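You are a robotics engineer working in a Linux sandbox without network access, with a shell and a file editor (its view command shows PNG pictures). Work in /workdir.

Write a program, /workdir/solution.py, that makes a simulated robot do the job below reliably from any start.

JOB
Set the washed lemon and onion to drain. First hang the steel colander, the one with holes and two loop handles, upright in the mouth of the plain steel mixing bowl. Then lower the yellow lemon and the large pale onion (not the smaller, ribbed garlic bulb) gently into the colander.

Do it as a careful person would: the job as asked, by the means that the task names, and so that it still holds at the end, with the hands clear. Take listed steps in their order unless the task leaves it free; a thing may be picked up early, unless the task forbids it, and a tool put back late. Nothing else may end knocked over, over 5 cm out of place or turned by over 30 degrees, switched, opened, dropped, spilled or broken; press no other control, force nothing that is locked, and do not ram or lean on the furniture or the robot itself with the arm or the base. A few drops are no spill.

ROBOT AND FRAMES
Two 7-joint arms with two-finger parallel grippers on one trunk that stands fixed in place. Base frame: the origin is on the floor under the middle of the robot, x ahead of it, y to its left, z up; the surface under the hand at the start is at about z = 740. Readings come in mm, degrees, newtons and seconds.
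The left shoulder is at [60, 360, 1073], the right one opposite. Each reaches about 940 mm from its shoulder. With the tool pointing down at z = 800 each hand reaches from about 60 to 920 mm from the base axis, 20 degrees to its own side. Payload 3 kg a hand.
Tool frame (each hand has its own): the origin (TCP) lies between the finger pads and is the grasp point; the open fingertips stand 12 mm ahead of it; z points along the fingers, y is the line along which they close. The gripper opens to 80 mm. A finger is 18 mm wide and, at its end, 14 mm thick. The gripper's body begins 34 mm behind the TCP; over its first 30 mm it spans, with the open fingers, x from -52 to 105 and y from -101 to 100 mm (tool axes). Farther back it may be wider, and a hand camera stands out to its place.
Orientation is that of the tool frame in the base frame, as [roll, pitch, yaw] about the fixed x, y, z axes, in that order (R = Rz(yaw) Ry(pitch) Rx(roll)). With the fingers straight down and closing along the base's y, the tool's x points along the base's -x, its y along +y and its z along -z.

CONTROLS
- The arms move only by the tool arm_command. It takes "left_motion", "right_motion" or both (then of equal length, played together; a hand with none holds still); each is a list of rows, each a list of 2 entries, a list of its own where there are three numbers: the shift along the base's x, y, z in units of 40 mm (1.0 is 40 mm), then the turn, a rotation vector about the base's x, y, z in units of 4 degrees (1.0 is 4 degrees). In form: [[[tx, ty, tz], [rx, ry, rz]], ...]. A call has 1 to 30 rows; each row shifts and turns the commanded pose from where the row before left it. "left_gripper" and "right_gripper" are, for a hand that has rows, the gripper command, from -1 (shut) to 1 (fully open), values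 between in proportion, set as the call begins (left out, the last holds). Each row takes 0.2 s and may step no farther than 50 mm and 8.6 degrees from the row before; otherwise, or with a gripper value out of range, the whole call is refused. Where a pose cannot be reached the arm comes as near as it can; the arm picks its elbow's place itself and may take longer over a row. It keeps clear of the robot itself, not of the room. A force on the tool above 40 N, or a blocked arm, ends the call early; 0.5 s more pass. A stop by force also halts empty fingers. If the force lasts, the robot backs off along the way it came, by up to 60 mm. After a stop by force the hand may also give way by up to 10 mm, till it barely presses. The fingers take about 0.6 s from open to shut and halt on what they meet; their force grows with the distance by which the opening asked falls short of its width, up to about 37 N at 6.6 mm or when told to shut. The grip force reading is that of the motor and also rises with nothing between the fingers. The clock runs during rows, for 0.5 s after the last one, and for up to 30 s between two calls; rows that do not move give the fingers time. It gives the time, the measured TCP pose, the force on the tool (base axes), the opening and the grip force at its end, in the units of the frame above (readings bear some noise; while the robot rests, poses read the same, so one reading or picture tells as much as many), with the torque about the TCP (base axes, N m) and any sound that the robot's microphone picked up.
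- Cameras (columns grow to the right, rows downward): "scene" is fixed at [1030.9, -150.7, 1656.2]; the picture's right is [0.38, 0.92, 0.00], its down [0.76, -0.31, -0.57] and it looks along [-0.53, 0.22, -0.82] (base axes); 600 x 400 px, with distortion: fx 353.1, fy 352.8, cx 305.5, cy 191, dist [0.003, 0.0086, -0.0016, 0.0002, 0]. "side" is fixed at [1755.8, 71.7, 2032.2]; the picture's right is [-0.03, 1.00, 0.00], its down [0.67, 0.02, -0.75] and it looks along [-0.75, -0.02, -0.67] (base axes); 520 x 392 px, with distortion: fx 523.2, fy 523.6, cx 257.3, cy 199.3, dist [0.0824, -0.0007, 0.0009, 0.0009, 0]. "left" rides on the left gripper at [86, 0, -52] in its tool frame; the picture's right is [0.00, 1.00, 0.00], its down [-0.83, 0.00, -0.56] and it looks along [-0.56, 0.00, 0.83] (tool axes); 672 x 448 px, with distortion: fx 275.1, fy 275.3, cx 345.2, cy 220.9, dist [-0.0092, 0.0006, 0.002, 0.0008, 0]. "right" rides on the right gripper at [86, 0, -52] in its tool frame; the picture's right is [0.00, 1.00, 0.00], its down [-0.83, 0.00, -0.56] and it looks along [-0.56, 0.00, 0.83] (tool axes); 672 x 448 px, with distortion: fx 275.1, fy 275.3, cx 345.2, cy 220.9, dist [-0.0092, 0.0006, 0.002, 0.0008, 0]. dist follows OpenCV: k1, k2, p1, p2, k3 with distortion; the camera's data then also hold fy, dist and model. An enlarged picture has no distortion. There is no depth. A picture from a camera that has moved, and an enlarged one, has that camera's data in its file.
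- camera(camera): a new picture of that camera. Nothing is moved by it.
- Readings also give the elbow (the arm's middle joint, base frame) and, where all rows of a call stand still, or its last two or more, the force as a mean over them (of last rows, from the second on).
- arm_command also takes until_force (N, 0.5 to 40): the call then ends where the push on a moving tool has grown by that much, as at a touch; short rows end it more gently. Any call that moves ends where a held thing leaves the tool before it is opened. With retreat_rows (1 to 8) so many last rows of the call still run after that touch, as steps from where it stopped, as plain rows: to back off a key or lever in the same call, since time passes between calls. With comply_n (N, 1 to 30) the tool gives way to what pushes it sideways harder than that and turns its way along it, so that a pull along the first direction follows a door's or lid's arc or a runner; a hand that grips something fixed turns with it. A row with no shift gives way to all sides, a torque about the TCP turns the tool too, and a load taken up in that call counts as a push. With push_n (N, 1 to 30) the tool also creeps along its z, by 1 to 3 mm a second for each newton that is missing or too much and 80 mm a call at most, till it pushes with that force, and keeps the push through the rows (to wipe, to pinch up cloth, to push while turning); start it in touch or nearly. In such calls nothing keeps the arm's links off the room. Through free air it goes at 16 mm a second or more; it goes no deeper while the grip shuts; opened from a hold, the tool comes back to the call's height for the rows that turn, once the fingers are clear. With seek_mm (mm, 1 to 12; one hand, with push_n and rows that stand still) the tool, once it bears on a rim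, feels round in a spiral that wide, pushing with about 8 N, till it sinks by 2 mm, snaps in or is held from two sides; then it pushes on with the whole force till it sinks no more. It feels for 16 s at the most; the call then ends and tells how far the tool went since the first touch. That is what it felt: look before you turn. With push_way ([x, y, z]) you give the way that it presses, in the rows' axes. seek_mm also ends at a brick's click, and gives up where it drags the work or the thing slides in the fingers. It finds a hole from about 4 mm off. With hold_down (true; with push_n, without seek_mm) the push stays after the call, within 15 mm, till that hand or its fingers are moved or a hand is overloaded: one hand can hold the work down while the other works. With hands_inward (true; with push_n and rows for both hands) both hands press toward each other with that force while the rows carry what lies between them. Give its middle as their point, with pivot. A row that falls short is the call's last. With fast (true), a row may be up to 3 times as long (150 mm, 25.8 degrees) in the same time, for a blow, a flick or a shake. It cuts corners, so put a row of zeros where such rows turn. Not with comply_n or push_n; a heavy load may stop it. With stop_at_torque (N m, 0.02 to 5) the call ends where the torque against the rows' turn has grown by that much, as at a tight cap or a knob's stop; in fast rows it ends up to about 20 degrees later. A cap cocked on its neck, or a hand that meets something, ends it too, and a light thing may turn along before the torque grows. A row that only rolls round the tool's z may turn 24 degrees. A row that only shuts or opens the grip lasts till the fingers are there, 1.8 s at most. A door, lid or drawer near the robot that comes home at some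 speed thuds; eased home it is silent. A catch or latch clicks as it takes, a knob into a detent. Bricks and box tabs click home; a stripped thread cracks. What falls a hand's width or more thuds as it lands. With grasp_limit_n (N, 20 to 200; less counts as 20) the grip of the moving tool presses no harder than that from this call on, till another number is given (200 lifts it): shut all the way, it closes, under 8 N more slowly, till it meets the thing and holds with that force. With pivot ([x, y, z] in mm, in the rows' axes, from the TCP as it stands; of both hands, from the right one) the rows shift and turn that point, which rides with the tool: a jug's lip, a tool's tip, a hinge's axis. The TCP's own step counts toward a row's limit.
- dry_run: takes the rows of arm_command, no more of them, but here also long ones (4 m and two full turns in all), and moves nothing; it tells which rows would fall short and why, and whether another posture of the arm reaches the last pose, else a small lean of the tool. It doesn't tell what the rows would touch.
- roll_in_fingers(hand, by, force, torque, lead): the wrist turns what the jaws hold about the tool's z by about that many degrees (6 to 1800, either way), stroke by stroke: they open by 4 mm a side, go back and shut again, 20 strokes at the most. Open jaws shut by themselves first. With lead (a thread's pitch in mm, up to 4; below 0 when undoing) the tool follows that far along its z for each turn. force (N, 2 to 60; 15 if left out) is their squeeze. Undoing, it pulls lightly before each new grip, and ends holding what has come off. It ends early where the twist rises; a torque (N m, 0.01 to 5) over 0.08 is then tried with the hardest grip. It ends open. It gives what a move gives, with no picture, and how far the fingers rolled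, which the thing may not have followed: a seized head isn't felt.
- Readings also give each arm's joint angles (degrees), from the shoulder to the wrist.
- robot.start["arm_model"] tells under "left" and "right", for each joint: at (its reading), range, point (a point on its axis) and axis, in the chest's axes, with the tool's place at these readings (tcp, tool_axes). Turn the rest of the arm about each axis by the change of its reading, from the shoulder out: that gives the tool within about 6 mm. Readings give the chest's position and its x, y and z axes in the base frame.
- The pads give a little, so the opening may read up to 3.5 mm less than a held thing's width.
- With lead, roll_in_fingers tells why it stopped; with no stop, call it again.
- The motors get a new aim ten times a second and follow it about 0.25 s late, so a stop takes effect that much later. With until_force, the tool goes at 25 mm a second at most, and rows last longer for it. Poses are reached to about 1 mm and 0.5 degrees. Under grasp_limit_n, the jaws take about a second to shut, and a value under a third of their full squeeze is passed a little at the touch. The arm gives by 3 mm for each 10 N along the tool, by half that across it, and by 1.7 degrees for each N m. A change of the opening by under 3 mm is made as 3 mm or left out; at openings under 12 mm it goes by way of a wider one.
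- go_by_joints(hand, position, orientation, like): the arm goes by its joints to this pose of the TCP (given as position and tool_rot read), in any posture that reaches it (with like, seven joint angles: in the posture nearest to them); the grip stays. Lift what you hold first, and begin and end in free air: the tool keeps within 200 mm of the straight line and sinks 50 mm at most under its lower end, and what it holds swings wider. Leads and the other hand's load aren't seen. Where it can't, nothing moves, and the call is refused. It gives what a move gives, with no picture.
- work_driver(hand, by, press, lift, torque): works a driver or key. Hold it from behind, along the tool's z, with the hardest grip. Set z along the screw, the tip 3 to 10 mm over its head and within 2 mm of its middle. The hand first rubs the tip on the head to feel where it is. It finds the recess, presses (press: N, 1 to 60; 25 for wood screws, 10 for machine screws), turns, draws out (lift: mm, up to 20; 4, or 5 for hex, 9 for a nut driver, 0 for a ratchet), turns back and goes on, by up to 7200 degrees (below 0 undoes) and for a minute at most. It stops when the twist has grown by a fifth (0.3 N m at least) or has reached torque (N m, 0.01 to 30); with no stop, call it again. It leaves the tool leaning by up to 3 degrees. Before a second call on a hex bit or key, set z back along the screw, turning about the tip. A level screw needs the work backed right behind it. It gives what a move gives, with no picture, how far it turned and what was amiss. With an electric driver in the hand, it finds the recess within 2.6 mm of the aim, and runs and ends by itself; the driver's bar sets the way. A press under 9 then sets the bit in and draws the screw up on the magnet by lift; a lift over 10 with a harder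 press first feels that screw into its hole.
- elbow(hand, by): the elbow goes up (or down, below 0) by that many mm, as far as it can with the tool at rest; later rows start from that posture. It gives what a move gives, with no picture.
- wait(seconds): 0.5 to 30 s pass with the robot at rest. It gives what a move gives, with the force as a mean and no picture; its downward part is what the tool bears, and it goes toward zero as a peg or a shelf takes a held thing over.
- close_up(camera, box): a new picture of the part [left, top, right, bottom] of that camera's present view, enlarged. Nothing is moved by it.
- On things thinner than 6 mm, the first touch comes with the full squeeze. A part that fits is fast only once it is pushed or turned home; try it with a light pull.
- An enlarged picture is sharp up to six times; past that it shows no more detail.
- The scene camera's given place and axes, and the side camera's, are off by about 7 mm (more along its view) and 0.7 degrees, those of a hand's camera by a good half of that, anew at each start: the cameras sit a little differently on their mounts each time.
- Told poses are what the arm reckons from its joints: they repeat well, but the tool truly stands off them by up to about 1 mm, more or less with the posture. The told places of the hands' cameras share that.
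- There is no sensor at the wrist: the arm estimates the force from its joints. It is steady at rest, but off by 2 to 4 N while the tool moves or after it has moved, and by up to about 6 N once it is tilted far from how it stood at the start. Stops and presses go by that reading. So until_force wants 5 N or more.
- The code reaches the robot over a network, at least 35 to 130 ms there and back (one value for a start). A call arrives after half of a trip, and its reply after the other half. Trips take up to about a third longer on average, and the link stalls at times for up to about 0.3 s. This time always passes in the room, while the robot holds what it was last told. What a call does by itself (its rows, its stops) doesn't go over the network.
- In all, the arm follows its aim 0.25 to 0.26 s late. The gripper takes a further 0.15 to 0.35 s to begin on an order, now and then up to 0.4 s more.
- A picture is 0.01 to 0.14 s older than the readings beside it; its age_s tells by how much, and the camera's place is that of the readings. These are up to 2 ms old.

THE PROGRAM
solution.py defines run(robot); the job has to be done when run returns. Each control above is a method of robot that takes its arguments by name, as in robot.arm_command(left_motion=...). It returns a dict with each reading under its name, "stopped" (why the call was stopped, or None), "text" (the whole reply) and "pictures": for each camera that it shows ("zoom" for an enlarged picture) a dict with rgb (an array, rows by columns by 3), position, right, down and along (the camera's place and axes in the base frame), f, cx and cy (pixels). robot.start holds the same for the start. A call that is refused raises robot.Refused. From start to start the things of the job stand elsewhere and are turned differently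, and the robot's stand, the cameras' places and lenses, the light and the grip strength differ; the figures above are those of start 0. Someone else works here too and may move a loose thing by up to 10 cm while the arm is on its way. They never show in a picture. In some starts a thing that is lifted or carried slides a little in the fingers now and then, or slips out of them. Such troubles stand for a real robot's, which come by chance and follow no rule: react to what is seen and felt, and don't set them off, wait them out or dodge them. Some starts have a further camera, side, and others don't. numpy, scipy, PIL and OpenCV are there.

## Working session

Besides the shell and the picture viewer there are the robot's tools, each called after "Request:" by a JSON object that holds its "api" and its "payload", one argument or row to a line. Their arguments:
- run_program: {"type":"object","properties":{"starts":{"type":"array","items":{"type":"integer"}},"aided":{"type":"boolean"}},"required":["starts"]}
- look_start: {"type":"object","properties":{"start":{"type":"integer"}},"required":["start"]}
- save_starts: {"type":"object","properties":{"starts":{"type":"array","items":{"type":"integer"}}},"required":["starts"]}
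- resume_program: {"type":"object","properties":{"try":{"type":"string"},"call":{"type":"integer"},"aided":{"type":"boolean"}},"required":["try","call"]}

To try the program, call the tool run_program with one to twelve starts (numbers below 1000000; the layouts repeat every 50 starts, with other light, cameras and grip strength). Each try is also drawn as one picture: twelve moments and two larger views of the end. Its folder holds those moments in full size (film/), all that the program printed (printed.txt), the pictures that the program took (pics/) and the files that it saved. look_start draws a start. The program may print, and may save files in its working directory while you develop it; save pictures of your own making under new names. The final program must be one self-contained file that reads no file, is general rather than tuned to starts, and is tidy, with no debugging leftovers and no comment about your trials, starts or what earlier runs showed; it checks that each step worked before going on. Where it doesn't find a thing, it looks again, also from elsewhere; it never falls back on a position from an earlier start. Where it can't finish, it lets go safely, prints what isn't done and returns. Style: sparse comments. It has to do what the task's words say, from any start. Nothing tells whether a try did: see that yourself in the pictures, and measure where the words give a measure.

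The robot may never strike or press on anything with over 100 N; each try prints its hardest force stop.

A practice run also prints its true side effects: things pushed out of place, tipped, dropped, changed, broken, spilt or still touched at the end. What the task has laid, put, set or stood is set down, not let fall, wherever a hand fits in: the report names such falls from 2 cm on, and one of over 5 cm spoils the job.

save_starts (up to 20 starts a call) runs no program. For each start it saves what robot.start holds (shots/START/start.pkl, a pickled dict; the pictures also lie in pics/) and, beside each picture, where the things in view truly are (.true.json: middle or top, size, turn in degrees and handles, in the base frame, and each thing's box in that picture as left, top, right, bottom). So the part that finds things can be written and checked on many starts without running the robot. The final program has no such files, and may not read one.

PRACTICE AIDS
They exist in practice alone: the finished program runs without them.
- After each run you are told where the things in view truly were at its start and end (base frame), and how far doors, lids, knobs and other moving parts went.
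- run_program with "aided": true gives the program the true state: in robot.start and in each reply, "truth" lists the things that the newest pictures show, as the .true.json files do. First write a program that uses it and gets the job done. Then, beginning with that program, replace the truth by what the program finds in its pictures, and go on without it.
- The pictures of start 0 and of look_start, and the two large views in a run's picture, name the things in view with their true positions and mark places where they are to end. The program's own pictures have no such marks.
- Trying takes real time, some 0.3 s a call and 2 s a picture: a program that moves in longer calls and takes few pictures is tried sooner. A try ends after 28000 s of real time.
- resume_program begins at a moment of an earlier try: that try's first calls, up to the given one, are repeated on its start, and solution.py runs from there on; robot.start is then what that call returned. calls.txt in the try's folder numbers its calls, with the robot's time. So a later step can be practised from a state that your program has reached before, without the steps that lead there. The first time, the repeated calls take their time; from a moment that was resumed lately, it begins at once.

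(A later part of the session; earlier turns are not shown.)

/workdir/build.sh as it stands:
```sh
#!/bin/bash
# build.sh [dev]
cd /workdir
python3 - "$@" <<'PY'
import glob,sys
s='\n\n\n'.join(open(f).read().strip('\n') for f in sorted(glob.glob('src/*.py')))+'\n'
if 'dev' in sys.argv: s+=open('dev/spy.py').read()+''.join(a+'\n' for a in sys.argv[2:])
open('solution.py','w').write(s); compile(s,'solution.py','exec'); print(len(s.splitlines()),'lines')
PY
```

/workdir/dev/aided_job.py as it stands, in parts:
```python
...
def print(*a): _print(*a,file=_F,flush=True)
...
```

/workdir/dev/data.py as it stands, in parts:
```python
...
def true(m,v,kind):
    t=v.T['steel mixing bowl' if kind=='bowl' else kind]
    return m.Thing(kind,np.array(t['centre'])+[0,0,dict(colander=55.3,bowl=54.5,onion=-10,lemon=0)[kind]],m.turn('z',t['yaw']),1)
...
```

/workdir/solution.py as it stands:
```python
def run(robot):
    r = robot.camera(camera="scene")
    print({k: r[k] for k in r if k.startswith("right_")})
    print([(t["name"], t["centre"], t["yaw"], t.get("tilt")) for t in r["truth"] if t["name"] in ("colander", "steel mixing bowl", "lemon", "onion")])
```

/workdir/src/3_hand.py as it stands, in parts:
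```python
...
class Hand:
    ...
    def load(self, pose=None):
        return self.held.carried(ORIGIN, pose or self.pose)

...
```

View /workdir/view/a.png

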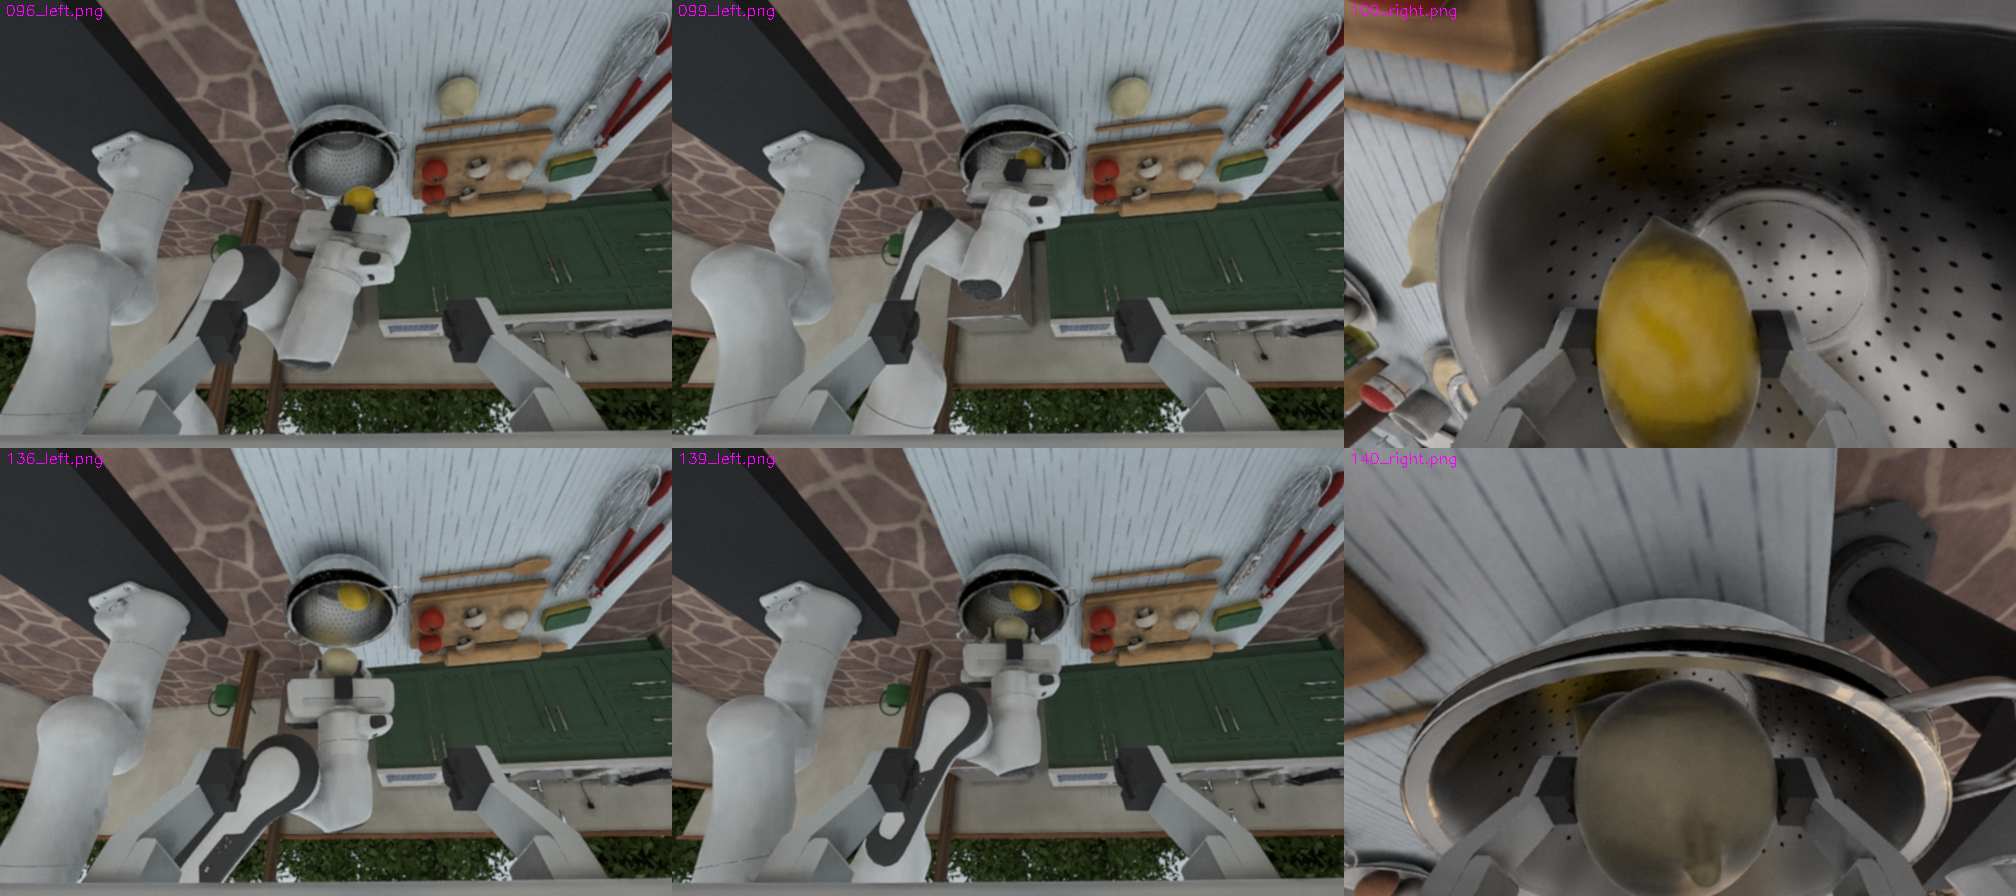

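Request:
{"api": "resume_program", "payload": {
  "try": "027_start108",
  "call": 83,
  "aided": true
}}

```text
start 108: the program ran to its end; ended at 147 s after 1 calls; force stops 0; side effects: lemon is still touched; picture: runs/031_start108/film.png
truly, at the start (base frame, mm): colander middle [570.0, 150.0, 796.0], turned 90.0 degrees; mixing bowl top [528.0, -342.0, 744.0], turned 80.0 degrees; lemon middle [930.0, -224.0, 768.0], turned -180.0 degrees; onion middle [759.0, -289.0, 779.0], turned -150.0 degrees; steel mixing bowl middle [528.0, -342.0, 795.0], turned 80.0 degrees; piece of mozzarella middle [773.0, 359.0, 754.0], turned 114.0 degrees; piece of mozzarella middle [820.0, 309.0, 754.0], turned 71.0 degrees; basil leaf middle [804.0, 341.0, 752.0], turned 140.0 degrees; tomato middle [732.0, -474.0, 788.0]; piece of mozzarella middle [834.0, 377.0, 754.0], turned 160.0 degrees; piece of mozzarella middle [794.0, 425.0, 754.0], turned 167.0 degrees; margherita pizza middle [840.0, 375.0, 750.0], turned 40.0 degrees; basil leaf middle [864.0, 355.0, 752.0], turned 50.0 degrees; pizza pan middle [840.0, 375.0, 747.0], turned 0.0 degrees; plain pizza base middle [840.0, 70.0, 750.0], turned 80.0 degrees; piece of mozzarella middle [888.0, 329.0, 754.0], turned 54.0 degrees
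truly, at the end (base frame, mm): colander middle [532.0, -340.0, 808.0], turned 23.0 degrees; mixing bowl top [532.0, -340.0, 744.0], turned 73.0 degrees; lemon middle [562.0, -354.0, 808.0], turned 116.0 degrees; onion middle [759.0, -289.0, 779.0], turned -150.0 degrees; steel mixing bowl middle [532.0, -340.0, 795.0], turned 73.0 degrees; tomato middle [732.0, -474.0, 788.0]; tomato middle [738.0, -570.0, 788.0]; wooden spoon middle [840.0, -376.0, 747.0], turned 0.0 degrees; mushroom middle [837.0, -484.0, 782.0], turned 37.0 degrees; wooden board middle [840.0, -525.0, 751.0], turned 0.0 degrees; cherry tomato middle [850.0, -520.0, 776.0], turned 30.0 degrees; mushroom middle [838.0, -600.0, 781.0], turned 38.0 degrees; garlic bulb middle [941.0, -515.0, 788.0], turned 24.0 degrees
{}
[('colander', [532.0, -340.0, 808.0], 23.0, 5), ('lemon', [562.0, -354.0, 808.0], 116.0, 30), ('onion', [759.0, -289.0, 779.0], -150.0, 0), ('steel mixing bowl', [532.0, -340.0, 795.0], 73.0, 0)]
```

Request:
{"api": "resume_program", "payload": {
  "try": "027_start108",
  "call": 84,
  "aided": true
}}

```text
start 108: the program ran to its end; ended at 148 s after 1 calls; force stops 0; side effects: lemon is still touched; picture: runs/032_start108/film.png
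truly, at the start (base frame, mm): colander middle [570.0, 150.0, 796.0], turned 90.0 degrees; mixing bowl top [528.0, -342.0, 744.0], turned 80.0 degrees; lemon middle [930.0, -224.0, 768.0], turned -180.0 degrees; onion middle [759.0, -289.0, 779.0], turned -150.0 degrees; steel mixing bowl middle [528.0, -342.0, 795.0], turned 80.0 degrees; piece of mozzarella middle [773.0, 359.0, 754.0], turned 114.0 degrees; piece of mozzarella middle [820.0, 309.0, 754.0], turned 71.0 degrees; basil leaf middle [804.0, 341.0, 752.0], turned 140.0 degrees; tomato middle [732.0, -474.0, 788.0]; piece of mozzarella middle [834.0, 377.0, 754.0], turned 160.0 degrees; piece of mozzarella middle [794.0, 425.0, 754.0], turned 167.0 degrees; margherita pizza middle [840.0, 375.0, 750.0], turned 40.0 degrees; basil leaf middle [864.0, 355.0, 752.0], turned 50.0 degrees; pizza pan middle [840.0, 375.0, 747.0], turned 0.0 degrees; plain pizza base middle [840.0, 70.0, 750.0], turned 80.0 degrees; piece of mozzarella middle [888.0, 329.0, 754.0], turned 54.0 degrees
truly, at the end (base frame, mm): colander middle [532.0, -341.0, 808.0], turned 23.0 degrees; mixing bowl top [532.0, -340.0, 744.0], turned 73.0 degrees; lemon middle [561.0, -348.0, 799.0], turned 118.0 degrees; onion middle [759.0, -289.0, 779.0], turned -150.0 degrees; steel mixing bowl middle [532.0, -340.0, 795.0], turned 73.0 degrees; tomato middle [732.0, -474.0, 788.0]; tomato middle [738.0, -570.0, 788.0]; wooden spoon middle [840.0, -376.0, 747.0], turned 0.0 degrees; mushroom middle [837.0, -484.0, 782.0], turned 37.0 degrees; wooden board middle [840.0, -525.0, 751.0], turned 0.0 degrees; cherry tomato middle [850.0, -520.0, 776.0], turned 30.0 degrees; mushroom middle [838.0, -600.0, 781.0], turned 38.0 degrees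; garlic bulb middle [941.0, -515.0, 788.0], turned 24.0 degrees
{}
[('colander', [532.0, -341.0, 808.0], 23.0, 5), ('lemon', [561.0, -348.0, 799.0], 118.0, 24), ('onion', [759.0, -289.0, 779.0], -150.0, 0), ('steel mixing bowl', [532.0, -340.0, 795.0], 73.0, 0)]
```

```bash
cd /workdir && ./build.sh && md5sum solution.py && grep -c "dev\.txt\|pickle" solution.py
```

```text
1101 lines
7be04266d4710442faf588203da0e0db  solution.py
0
```

Request:
{"api": "run_program", "payload": {
  "starts": [30,31,32,33,34,35,36,37,38,39]
}}

```text
start 30: the program ran to its end; ended at 232 s after 126 calls; force stops 0; side effects: none; picture: runs/033_start30/film.png
truly, at the start (base frame, mm): colander middle [482.0, 220.0, 796.0], turned 83.0 degrees; mixing bowl top [471.0, -253.0, 744.0], turned -71.0 degrees; lemon middle [850.0, -52.0, 768.0], turned 121.0 degrees; onion middle [712.0, -98.0, 779.0], turned -175.0 degrees; steel mixing bowl middle [471.0, -253.0, 795.0], turned -71.0 degrees; plain pizza base middle [790.0, 170.0, 750.0], turned 80.0 degrees; pizza pan middle [790.0, 170.0, 747.0], turned 0.0 degrees; piece of mozzarella middle [770.0, 409.0, 754.0], turned 71.0 degrees
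truly, at the end (base frame, mm): colander middle [471.0, -253.0, 808.0], turned 130.0 degrees; mixing bowl top [471.0, -253.0, 744.0], turned -71.0 degrees; lemon middle [475.0, -287.0, 798.0], turned 148.0 degrees; onion middle [466.0, -221.0, 814.0], turned 167.0 degrees; steel mixing bowl middle [471.0, -253.0, 795.0], turned -71.0 degrees
truly, parts that move: dial turns from 0 (shut) to 355 (open) degrees: 0 at the start, 0 to 0 on the way, 0 at the end
The colander hangs in the bowl, with the lemon and the onion in it.

start 31: the program ran to its end; ended at 234 s after 124 calls; force stops 0; side effects: none; picture: runs/033_start31/film.png
truly, at the start (base frame, mm): colander middle [425.0, 144.0, 796.0], turned -101.0 degrees; mixing bowl top [439.0, -218.0, 744.0], turned 77.0 degrees; lemon middle [829.0, -97.0, 768.0], turned 43.0 degrees; onion middle [704.0, -166.0, 779.0], turned 18.0 degrees; steel mixing bowl middle [439.0, -218.0, 795.0], turned 77.0 degrees; tomato middle [632.0, -424.0, 788.0]
truly, at the end (base frame, mm): colander middle [439.0, -218.0, 808.0], turned -100.0 degrees; mixing bowl top [439.0, -218.0, 744.0], turned 77.0 degrees; lemon middle [401.0, -226.0, 798.0], turned 88.0 degrees; onion middle [464.0, -200.0, 814.0], turned 88.0 degrees; steel mixing bowl middle [439.0, -218.0, 795.0], turned 77.0 degrees; tomato middle [632.0, -424.0, 788.0]; tomato middle [638.0, -520.0, 788.0]
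truly, parts that move: dial turns from 0 (shut) to 355 (open) degrees: 0 at the start, 0 to 0 on the way, 0 at the end
The colander hangs in the bowl, with the lemon and the onion in it.

start 32: the program ran to its end; ended at 169 s after 97 calls; force stops 0; side effects: none; picture: runs/033_start32/film.png
truly, at the start (base frame, mm): colander middle [520.0, 159.0, 796.0], turned 74.0 degrees; mixing bowl top [539.0, -259.0, 744.0], turned -167.0 degrees; lemon middle [820.0, -174.0, 768.0], turned 9.0 degrees; onion middle [927.0, -154.0, 779.0], turned 2.0 degrees; steel mixing bowl middle [539.0, -259.0, 795.0], turned -167.0 degrees; tomato middle [732.0, -474.0, 788.0]
truly, at the end (base frame, mm): colander middle [539.0, -259.0, 808.0], turned 71.0 degrees; mixing bowl top [539.0, -259.0, 744.0], turned -167.0 degrees; lemon middle [515.0, -233.0, 798.0], turned 11.0 degrees; onion middle [927.0, -154.0, 779.0], turned 2.0 degrees; steel mixing bowl middle [539.0, -259.0, 795.0], turned -167.0 degrees
Not done: placing the onion, because there is no safe grip on the onion.

start 33: the program ran to its end; ended at 237 s after 125 calls; force stops 0; side effects: none; picture: runs/033_start33/film.png
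truly, at the start (base frame, mm): colander middle [570.0, 200.0, 796.0], turned 90.0 degrees; mixing bowl top [590.0, -120.0, 744.0], turned 0.0 degrees; lemon middle [760.0, -81.0, 768.0], turned 178.0 degrees; onion middle [777.0, -232.0, 779.0], turned 39.0 degrees; steel mixing bowl middle [590.0, -120.0, 795.0], turned 0.0 degrees
truly, at the end (base frame, mm): colander middle [591.0, -120.0, 808.0], turned 90.0 degrees; mixing bowl top [590.0, -120.0, 744.0], turned 0.0 degrees; lemon middle [621.0, -137.0, 799.0], turned 114.0 degrees; onion middle [570.0, -96.0, 812.0], turned -59.0 degrees
truly, parts that move: dial turns from 0 (shut) to 355 (open) degrees: 0 at the start, 0 to 0 on the way, 0 at the end
The colander hangs in the bowl, with the lemon and the onion in it.

start 34: the program ran to its end; ended at 213 s after 123 calls; force stops 0; side effects: none; picture: runs/033_start34/film.png
truly, at the start (base frame, mm): colander middle [570.0, 200.0, 796.0], turned 90.0 degrees; mixing bowl top [519.0, -148.0, 744.0], turned 17.0 degrees; lemon middle [733.0, -229.0, 768.0], turned -5.0 degrees; onion middle [857.0, -191.0, 779.0], turned 18.0 degrees; steel mixing bowl middle [519.0, -148.0, 795.0], turned 17.0 degrees; tomato middle [732.0, -424.0, 788.0]; piece of mozzarella middle [773.0, 409.0, 754.0], turned 114.0 degrees; piece of mozzarella middle [820.0, 359.0, 754.0], turned 71.0 degrees; basil leaf middle [804.0, 391.0, 752.0], turned 140.0 degrees
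truly, at the end (base frame, mm): colander middle [519.0, -148.0, 808.0], turned 110.0 degrees; mixing bowl top [519.0, -148.0, 744.0], turned 17.0 degrees; lemon middle [489.0, -129.0, 798.0], turned 51.0 degrees; onion middle [529.0, -179.0, 813.0], turned -28.0 degrees
The colander hangs in the bowl, with the lemon and the onion in it.

start 35: the program ran to its end; ended at 229 s after 125 calls; force stops 0; side effects: none; picture: runs/033_start35/film.png
truly, at the start (base frame, mm): colander middle [481.0, 334.0, 796.0], turned -85.0 degrees; mixing bowl top [482.0, -167.0, 744.0], turned -70.0 degrees; lemon middle [730.0, -31.0, 768.0], turned -145.0 degrees; onion middle [838.0, -167.0, 779.0], turned 15.0 degrees; steel mixing bowl middle [482.0, -167.0, 795.0], turned -70.0 degrees; tomato middle [682.0, -374.0, 788.0]; wooden spoon middle [790.0, -276.0, 747.0], turned 0.0 degrees; mushroom middle [787.0, -384.0, 782.0], turned 37.0 degrees
truly, at the end (base frame, mm): colander middle [481.0, -167.0, 808.0], turned -80.0 degrees; mixing bowl top [482.0, -167.0, 744.0], turned -71.0 degrees; lemon middle [452.0, -145.0, 799.0], turned -148.0 degrees; onion middle [488.0, -197.0, 810.0], turned 53.0 degrees; steel mixing bowl middle [482.0, -167.0, 795.0], turned -71.0 degrees
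truly, parts that move: dial turns from 0 (shut) to 355 (open) degrees: 0 at the start, 0 to 0 on the way, 0 at the end
The colander hangs in the bowl, with the lemon and the onion in it.

start 36: the program ran to its end; ended at 223 s after 124 calls; force stops 0; side effects: none; picture: runs/033_start36/film.png
truly, at the start (base frame, mm): colander middle [520.0, 250.0, 796.0], turned 90.0 degrees; mixing bowl top [462.0, -100.0, 744.0], turned 91.0 degrees; lemon middle [829.0, -36.0, 768.0], turned -122.0 degrees; onion middle [708.0, -91.0, 779.0], turned 34.0 degrees; steel mixing bowl middle [462.0, -100.0, 795.0], turned 91.0 degrees; piece of mozzarella middle [723.0, 459.0, 754.0], turned 114.0 degrees
truly, at the end (base frame, mm): colander middle [462.0, -100.0, 808.0], turned 90.0 degrees; mixing bowl top [462.0, -100.0, 744.0], turned 91.0 degrees; lemon middle [429.0, -81.0, 799.0], turned -145.0 degrees; onion middle [481.0, -96.0, 814.0], turned 59.0 degrees
truly, parts that move: dial turns from 0 (shut) to 355 (open) degrees: 0 at the start, 0 to 0 on the way, 0 at the end
The colander hangs in the bowl, with the lemon and the onion in it.

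start 37: the program ran to its end; ended at 228 s after 125 calls; force stops 0; side effects: none; picture: runs/033_start37/film.png
truly, at the start (base frame, mm): colander middle [464.0, 163.0, 796.0], turned -179.0 degrees; mixing bowl top [474.0, -156.0, 744.0], turned 113.0 degrees; lemon middle [815.0, -104.0, 768.0], turned -73.0 degrees; onion middle [772.0, -214.0, 779.0], turned 6.0 degrees; steel mixing bowl middle [474.0, -156.0, 795.0], turned 113.0 degrees; piece of mozzarella middle [770.0, 359.0, 754.0], turned 71.0 degrees; piece of mozzarella middle [723.0, 409.0, 754.0], turned 114.0 degrees; basil leaf middle [754.0, 391.0, 752.0], turned 140.0 degrees; plain pizza base middle [790.0, 120.0, 750.0], turned 80.0 degrees; pizza pan middle [790.0, 120.0, 747.0], turned 0.0 degrees; piece of mozzarella middle [784.0, 427.0, 754.0], turned 160.0 degrees; piece of mozzarella middle [838.0, 379.0, 754.0], turned 54.0 degrees; basil leaf middle [814.0, 405.0, 752.0], turned 50.0 degrees; margherita pizza middle [790.0, 425.0, 750.0], turned 40.0 degrees; pizza pan middle [790.0, 425.0, 747.0], turned 0.0 degrees; piece of mozzarella middle [744.0, 475.0, 754.0], turned 167.0 degrees
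truly, at the end (base frame, mm): colander middle [474.0, -157.0, 808.0], turned 178.0 degrees; lemon middle [458.0, -182.0, 798.0], turned -79.0 degrees; onion middle [497.0, -142.0, 813.0], turned 2.0 degrees; steel mixing bowl middle [474.0, -157.0, 795.0], turned 114.0 degrees
truly, parts that move: dial turns from 0 (shut) to 355 (open) degrees: 0 at the start, 0 to 0 on the way, 0 at the end
The colander hangs in the bowl, with the lemon and the onion in it.

start 38: the program ran to its end; ended at 224 s after 122 calls; force stops 0; side effects: none; picture: runs/033_start38/film.png
truly, at the start (base frame, mm): colander middle [469.0, 203.0, 796.0], turned -105.0 degrees; mixing bowl top [474.0, -120.0, 744.0], turned -102.0 degrees; lemon middle [751.0, -129.0, 768.0], turned -11.0 degrees; onion middle [681.0, -227.0, 779.0], turned 82.0 degrees; steel mixing bowl middle [474.0, -120.0, 795.0], turned -102.0 degrees; piece of mozzarella middle [723.0, 409.0, 754.0], turned 114.0 degrees; piece of mozzarella middle [770.0, 359.0, 754.0], turned 71.0 degrees; basil leaf middle [754.0, 391.0, 752.0], turned 140.0 degrees; piece of mozzarella middle [784.0, 427.0, 754.0], turned 160.0 degrees; piece of mozzarella middle [744.0, 475.0, 754.0], turned 167.0 degrees; margherita pizza middle [790.0, 425.0, 750.0], turned 40.0 degrees; basil leaf middle [814.0, 405.0, 752.0], turned 50.0 degrees; pizza pan middle [790.0, 425.0, 747.0], turned 0.0 degrees; tomato middle [682.0, -424.0, 788.0]; piece of mozzarella middle [838.0, 379.0, 754.0], turned 54.0 degrees; plain pizza base middle [790.0, 120.0, 750.0], turned 80.0 degrees
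truly, at the end (base frame, mm): colander middle [474.0, -119.0, 808.0], turned -101.0 degrees; mixing bowl top [474.0, -120.0, 744.0], turned -102.0 degrees; lemon middle [460.0, -86.0, 798.0], turned 19.0 degrees; onion middle [498.0, -138.0, 813.0], turned 120.0 degrees
The colander hangs in the bowl, with the lemon and the onion in it.

start 39: the program ran to its end; ended at 111 s after 63 calls; force stops 0; side effects: none; picture: runs/033_start39/film.png
truly, at the start (base frame, mm): colander middle [514.0, 176.0, 796.0], turned -99.0 degrees; mixing bowl top [590.0, -170.0, 744.0], turned 0.0 degrees; lemon middle [929.0, -151.0, 768.0], turned -106.0 degrees; onion middle [770.0, -254.0, 779.0], turned -140.0 degrees; steel mixing bowl middle [590.0, -170.0, 795.0], turned 0.0 degrees; piece of mozzarella middle [773.0, 359.0, 754.0], turned 114.0 degrees; basil leaf middle [804.0, 341.0, 752.0], turned 140.0 degrees; piece of mozzarella middle [820.0, 309.0, 754.0], turned 71.0 degrees; piece of mozzarella middle [794.0, 425.0, 754.0], turned 167.0 degrees; piece of mozzarella middle [834.0, 377.0, 754.0], turned 160.0 degrees
truly, at the end (base frame, mm): colander middle [590.0, -170.0, 808.0], turned -100.0 degrees; mixing bowl top [590.0, -170.0, 744.0], turned 0.0 degrees; lemon middle [929.0, -151.0, 768.0], turned -106.0 degrees; onion middle [770.0, -254.0, 779.0], turned -140.0 degrees
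truly, parts that move: dial turns from 0 (shut) to 355 (open) degrees: 0 at the start, 0 to 0 on the way, 0 at the end
Not done: placing the lemon, the onion, because there is no safe grip on the lemon.
```

```bash
cd /workdir && cat dev/data.py; ls shots | tr '\n' ' '; tail -22 runs/033_start39/calls.txt | paste - - - -; tail -32 runs/033_start32/calls.txt | paste - - - -; python3 - <<'EOF'
import pickle,json,glob,numpy as np
np.set_printoptions(precision=1,suppress=True,linewidth=200)
s=pickle.load(open('shots/0/start.pkl','rb'))
for k,v in s['arm_model']['right'].items(): print(k,v)
for n in range(50):
    T={}
    for f in glob.glob(f'shots/{n}/pics/*.true.json')+glob.glob(f'shots/{n}/*.true.json'):
        j=json.load(open(f))
        for t in (j if isinstance(j,list) else j['things']): T.setdefault(t['name'],t)
    if not T: continue
    off=np.array(T['wooden board']['centre'][:2])-[790,-475] if 'wooden board' in T else None
    print(n,off,*[f"{k[:3]} {np.array(T[k]['centre'][:2])} d{np.linalg.norm(np.array(T[k]['centre'][:2]+[768])-[60,-360,1073]):.0f}" for k in('lemon','onion')],T['steel mixing bowl']['centre'][:2],T['colander']['centre'][:2])
EOF
```

```text
import pickle,glob,json,numpy as np,cv2,types,sys,time
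np.set_printoptions(precision=1,suppress=True,linewidth=220)
def logs(pattern='runs/0*/log.pkl'):
    for f in sorted(glob.glob(pattern)):
        yield f.split('/')[1],pickle.load(open(f,'rb'))
def save(name,ims,nc,labels=None):
    h=max(i.shape[0] for i in ims); w=max(i.shape[1] for i in ims); out=[]
    for k,i in enumerate(ims):
        if i.ndim==2: i=np.dstack([i]*3)
        c=np.zeros((h,w,3),np.uint8); c[:i.shape[0],:i.shape[1]]=np.clip(i,0,255)
        if labels: cv2.putText(c,str(labels[k]),(4,14),0,0.45,(255,0,255),1)
        out.append(c)
    while len(out)%nc: out.append(np.zeros_like(out[0]))
    cv2.imwrite('view/'+name+'.png',np.vstack([np.hstack(out[i:i+nc]) for i in range(0,len(out),nc)])[...,::-1])
def lib():
    m=types.ModuleType('lib'); sys.modules['lib']=m
    for f in sorted(glob.glob('src/*.py')):
        exec(compile(open(f).read(),f,'exec'),m.__dict__)
    return m
def mkview(m,e,cam):
    n=e['cam']; pose=(np.array(e['read'][n+'_position'],float),m.turn('xyz',e['read'][n+'_tool_rot']))
    v=m.View(e['pic'],cam,pose,e['read'][n+'_opening']); v.tag=e['tag']; v.cam=n; v.T={t['name']:t for t in (e['truth'] or [])}; v.read=e['read']; v.seen=e.get('seen'); return v
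CAL=pickle.load(open('dev/calib.pkl','rb'))
def views(m,L,tags=None,name=None):
    T={}
    for e in L:
        e['seen']={t['name'] for t in e['truth'] or []}; T.update({t['name']:t for t in e['truth'] or []}); e['truth']=list(T.values())
    H={n:m.Camera() for n in('left','right')}
    for n,h in H.items():
        if (name,n) in CAL: h.twist=m.spin(CAL[name,n][0]); h.mount=CAL[name,n][1]
        for e in [e for e in L if e['cam']==n and e['tag']!='start'][:1]: mkview(m,e,h).hues
    return H,[mkview(m,e,H[e['cam']]) for e in L if e['cam'] in H and (tags is None or tags(e['tag']))]
def true(m,v,kind):
    t=v.T['steel mixing bowl' if kind=='bowl' else kind]
    return m.Thing(kind,np.array(t['centre'])+[0,0,dict(colander=55.3,bowl=54.5,onion=-10,lemon=0)[kind]],m.turn('z',t['yaw']),1)
def draw(v,P,im=None,c=(255,0,0)):
    im=v.rgb.copy() if im is None else im
    for p in v.project(P):
        if abs(p).max()<2000: cv2.circle(im,(int(p[0]+.5),int(p[1]+.5)),0,c,-1)
    return im
def horizon(m,v,f): return f.outline(v.position,np.arange(0,360,3.0))
0 1 10 11 12 13 14 15 16 17 18 19 2 20 21 22 23 24 25 26 27 28 29 3 4 5 6 7 8 9 42 74.3 s arm_command	43 74.4 s dry_run	44 78.8 s arm_command	45 78.9 s camera
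46 79.0 s camera	47 83.0 s arm_command	48 84.9 s arm_command	49 86.7 s arm_command
50 91.1 s arm_command	51 91.2 s dry_run	52 94.3 s arm_command	53 94.6 s camera
54 94.9 s dry_run	55 98.5 s arm_command	56 98.6 s camera	57 99.4 s dry_run
58 102.6 s arm_command	59 102.7 s camera	60 102.9 s dry_run	61 106.1 s arm_command
62 106.2 s camera	63 110.7 s arm_command		
66 112.8 s arm_command	67 112.8 s camera	68 115.9 s arm_command	69 115.9 s camera
70 119.1 s arm_command	71 122.1 s arm_command	72 122.4 s dry_run	73 127.3 s arm_command
74 127.4 s camera	75 132.3 s arm_command	76 132.4 s dry_run	77 136.7 s arm_command
78 136.8 s camera	79 136.9 s camera	80 141.2 s arm_command	81 143.0 s arm_command
82 144.8 s arm_command	83 145.5 s arm_command	84 149.9 s arm_command	85 149.9 s dry_run
86 153.3 s arm_command	87 153.4 s camera	88 153.6 s dry_run	89 157.1 s arm_command
90 157.2 s camera	91 158.5 s dry_run	92 161.7 s arm_command	93 161.7 s camera
94 161.9 s dry_run	95 165.1 s arm_command	96 165.1 s camera	97 169.2 s arm_command
at [13.01, -16.71, 8.65, 131.79, 2.74, 64.78, 20.14]
range [[-164.0, 164.0], [-99.0, 99.0], [-164.0, 164.0], [6.0, 174.0], [-164.0, 164.0], [-33.0, 179.0], [-209.0, 119.0]]
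point [[60.0, -360.0, 0.0], [60.0, -360.0, 0.0], [-28.6, -380.5, 302.6], [44.8, -350.8, 326.1], [402.6, -215.5, 237.0], [402.6, -215.5, 237.0], [485.2, -185.2, 130.0]]
axis [[0.0, 0.0, 1.0], [-0.225, 0.9743, 0.0], [-0.2802, -0.0647, 0.9578], [-0.3628, 0.9309, -0.0432], [0.8494, 0.3112, -0.4262], [-0.344, 0.939, 0.0], [-0.0001, 0.0, -1.0]]
slides [False, False, False, False, False, False, False]
tcp [485.2, -185.2, 30.0]
tool_axes [[-1.0, 0.0003, 0.0001], [0.0003, 1.0, 0.0], [-0.0001, 0.0, -1.0]]
0 None lem [ 727. -210.] d749 oni [ 832. -179.] d850 [417.0, -159.0] [470.0, 200.0]
1 None lem [830. -80.] d874 oni [ 803. -180.] d823 [522.0, -141.0] [570.0, 200.0]
2 [-50.   0.] lem [ 771. -250.] d781 oni [ 644. -218.] d674 [457.0, -225.0] [470.0, 200.0]
3 None lem [ 658. -108.] d717 oni [ 761. -212.] d779 [455.0, -106.0] [419.0, 234.0]
4 [0. 0.] lem [ 860. -184.] d874 oni [ 711. -179.] d741 [504.0, -224.0] [520.0, 200.0]
5 None lem [ 733. -218.] d752 oni [ 836. -101.] d873 [422.0, -157.0] [397.0, 173.0]
6 [50.  0.] lem [ 797. -143.] d827 oni [ 632. -333.] d649 [590.0, -120.0] [509.0, 163.0]
7 None lem [ 763. -116.] d804 oni [ 674. -142.] d719 [462.0, -171.0] [470.0, 200.0]
8 None lem [ 930. -224.] d932 oni [ 759. -289.] d766 [528.0, -342.0] [570.0, 150.0]
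9 None lem [873. -84.] d911 oni [ 723. -152.] d759 [493.0, -88.0] [520.0, 250.0]
10 None lem [ 658. -162.] d700 oni [ 581. -351.] d604 [478.0, -134.0] [520.0, 150.0]
11 None lem [ 759. -143.] d793 oni [ 805. -293.] d808 [469.0, -155.0] [412.0, 134.0]
12 [-50.   0.] lem [ 733. -105.] d782 oni [ 724. -222.] d744 [426.0, -183.0] [419.0, 186.0]
13 None lem [556.   6.] d688 oni [ 816. -188.] d833 [481.0, -215.0] [520.0, 250.0]
14 None lem [ 681. -145.] d724 oni [ 828. -189.] d844 [430.0, -196.0] [429.0, 237.0]
15 None lem [755. -78.] d810 oni [ 864. -216.] d872 [540.0, -120.0] [468.0, 313.0]
16 None lem [ 813. -192.] d830 oni [ 640. -144.] d690 [402.0, -308.0] [411.0, 259.0]
17 None lem [ 736. -108.] d783 oni [ 860. -131.] d886 [468.0, -180.0] [520.0, 200.0]
18 None lem [ 783. -120.] d821 oni [ 678. -235.] d700 [490.0, -120.0] [402.0, 191.0]
19 None lem [781. -93.] d827 oni [ 707. -225.] d728 [370.0, -195.0] [420.0, 200.0]
20 None lem [ 732. -127.] d774 oni [ 841. -228.] d849 [471.0, -219.0] [423.0, 165.0]
21 None lem [725. -54.] d793 oni [881. -68.] d923 [467.0, -165.0] [485.0, 407.0]
22 None lem [861. -89.] d899 oni [ 840. -200.] d853 [471.0, -139.0] [469.0, 233.0]
23 None lem [654. -66.] d730 oni [ 805. -156.] d830 [401.0, -111.0] [409.0, 273.0]
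24 None lem [ 682. -263.] d700 oni [ 816. -243.] d824 [433.0, -229.0] [430.0, 146.0]
25 None lem [ 707. -131.] d751 oni [ 862. -203.] d872 [484.0, -257.0] [478.0, 34.0]
26 [  0. -50.] lem [ 873. -142.] d895 oni [ 860. -287.] d859 [459.0, -186.0] [491.0, 65.0]
27 None lem [ 676. -196.] d707 oni [ 881. -261.] d881 [478.0, -245.0] [471.0, 121.0]
28 None lem [ 716. -160.] d751 oni [ 585. -359.] d607 [463.0, -129.0] [451.0, 161.0]
29 None lem [ 807. -247.] d815 oni [ 650. -259.] d672 [454.0, -246.0] [470.0, 150.0]
```

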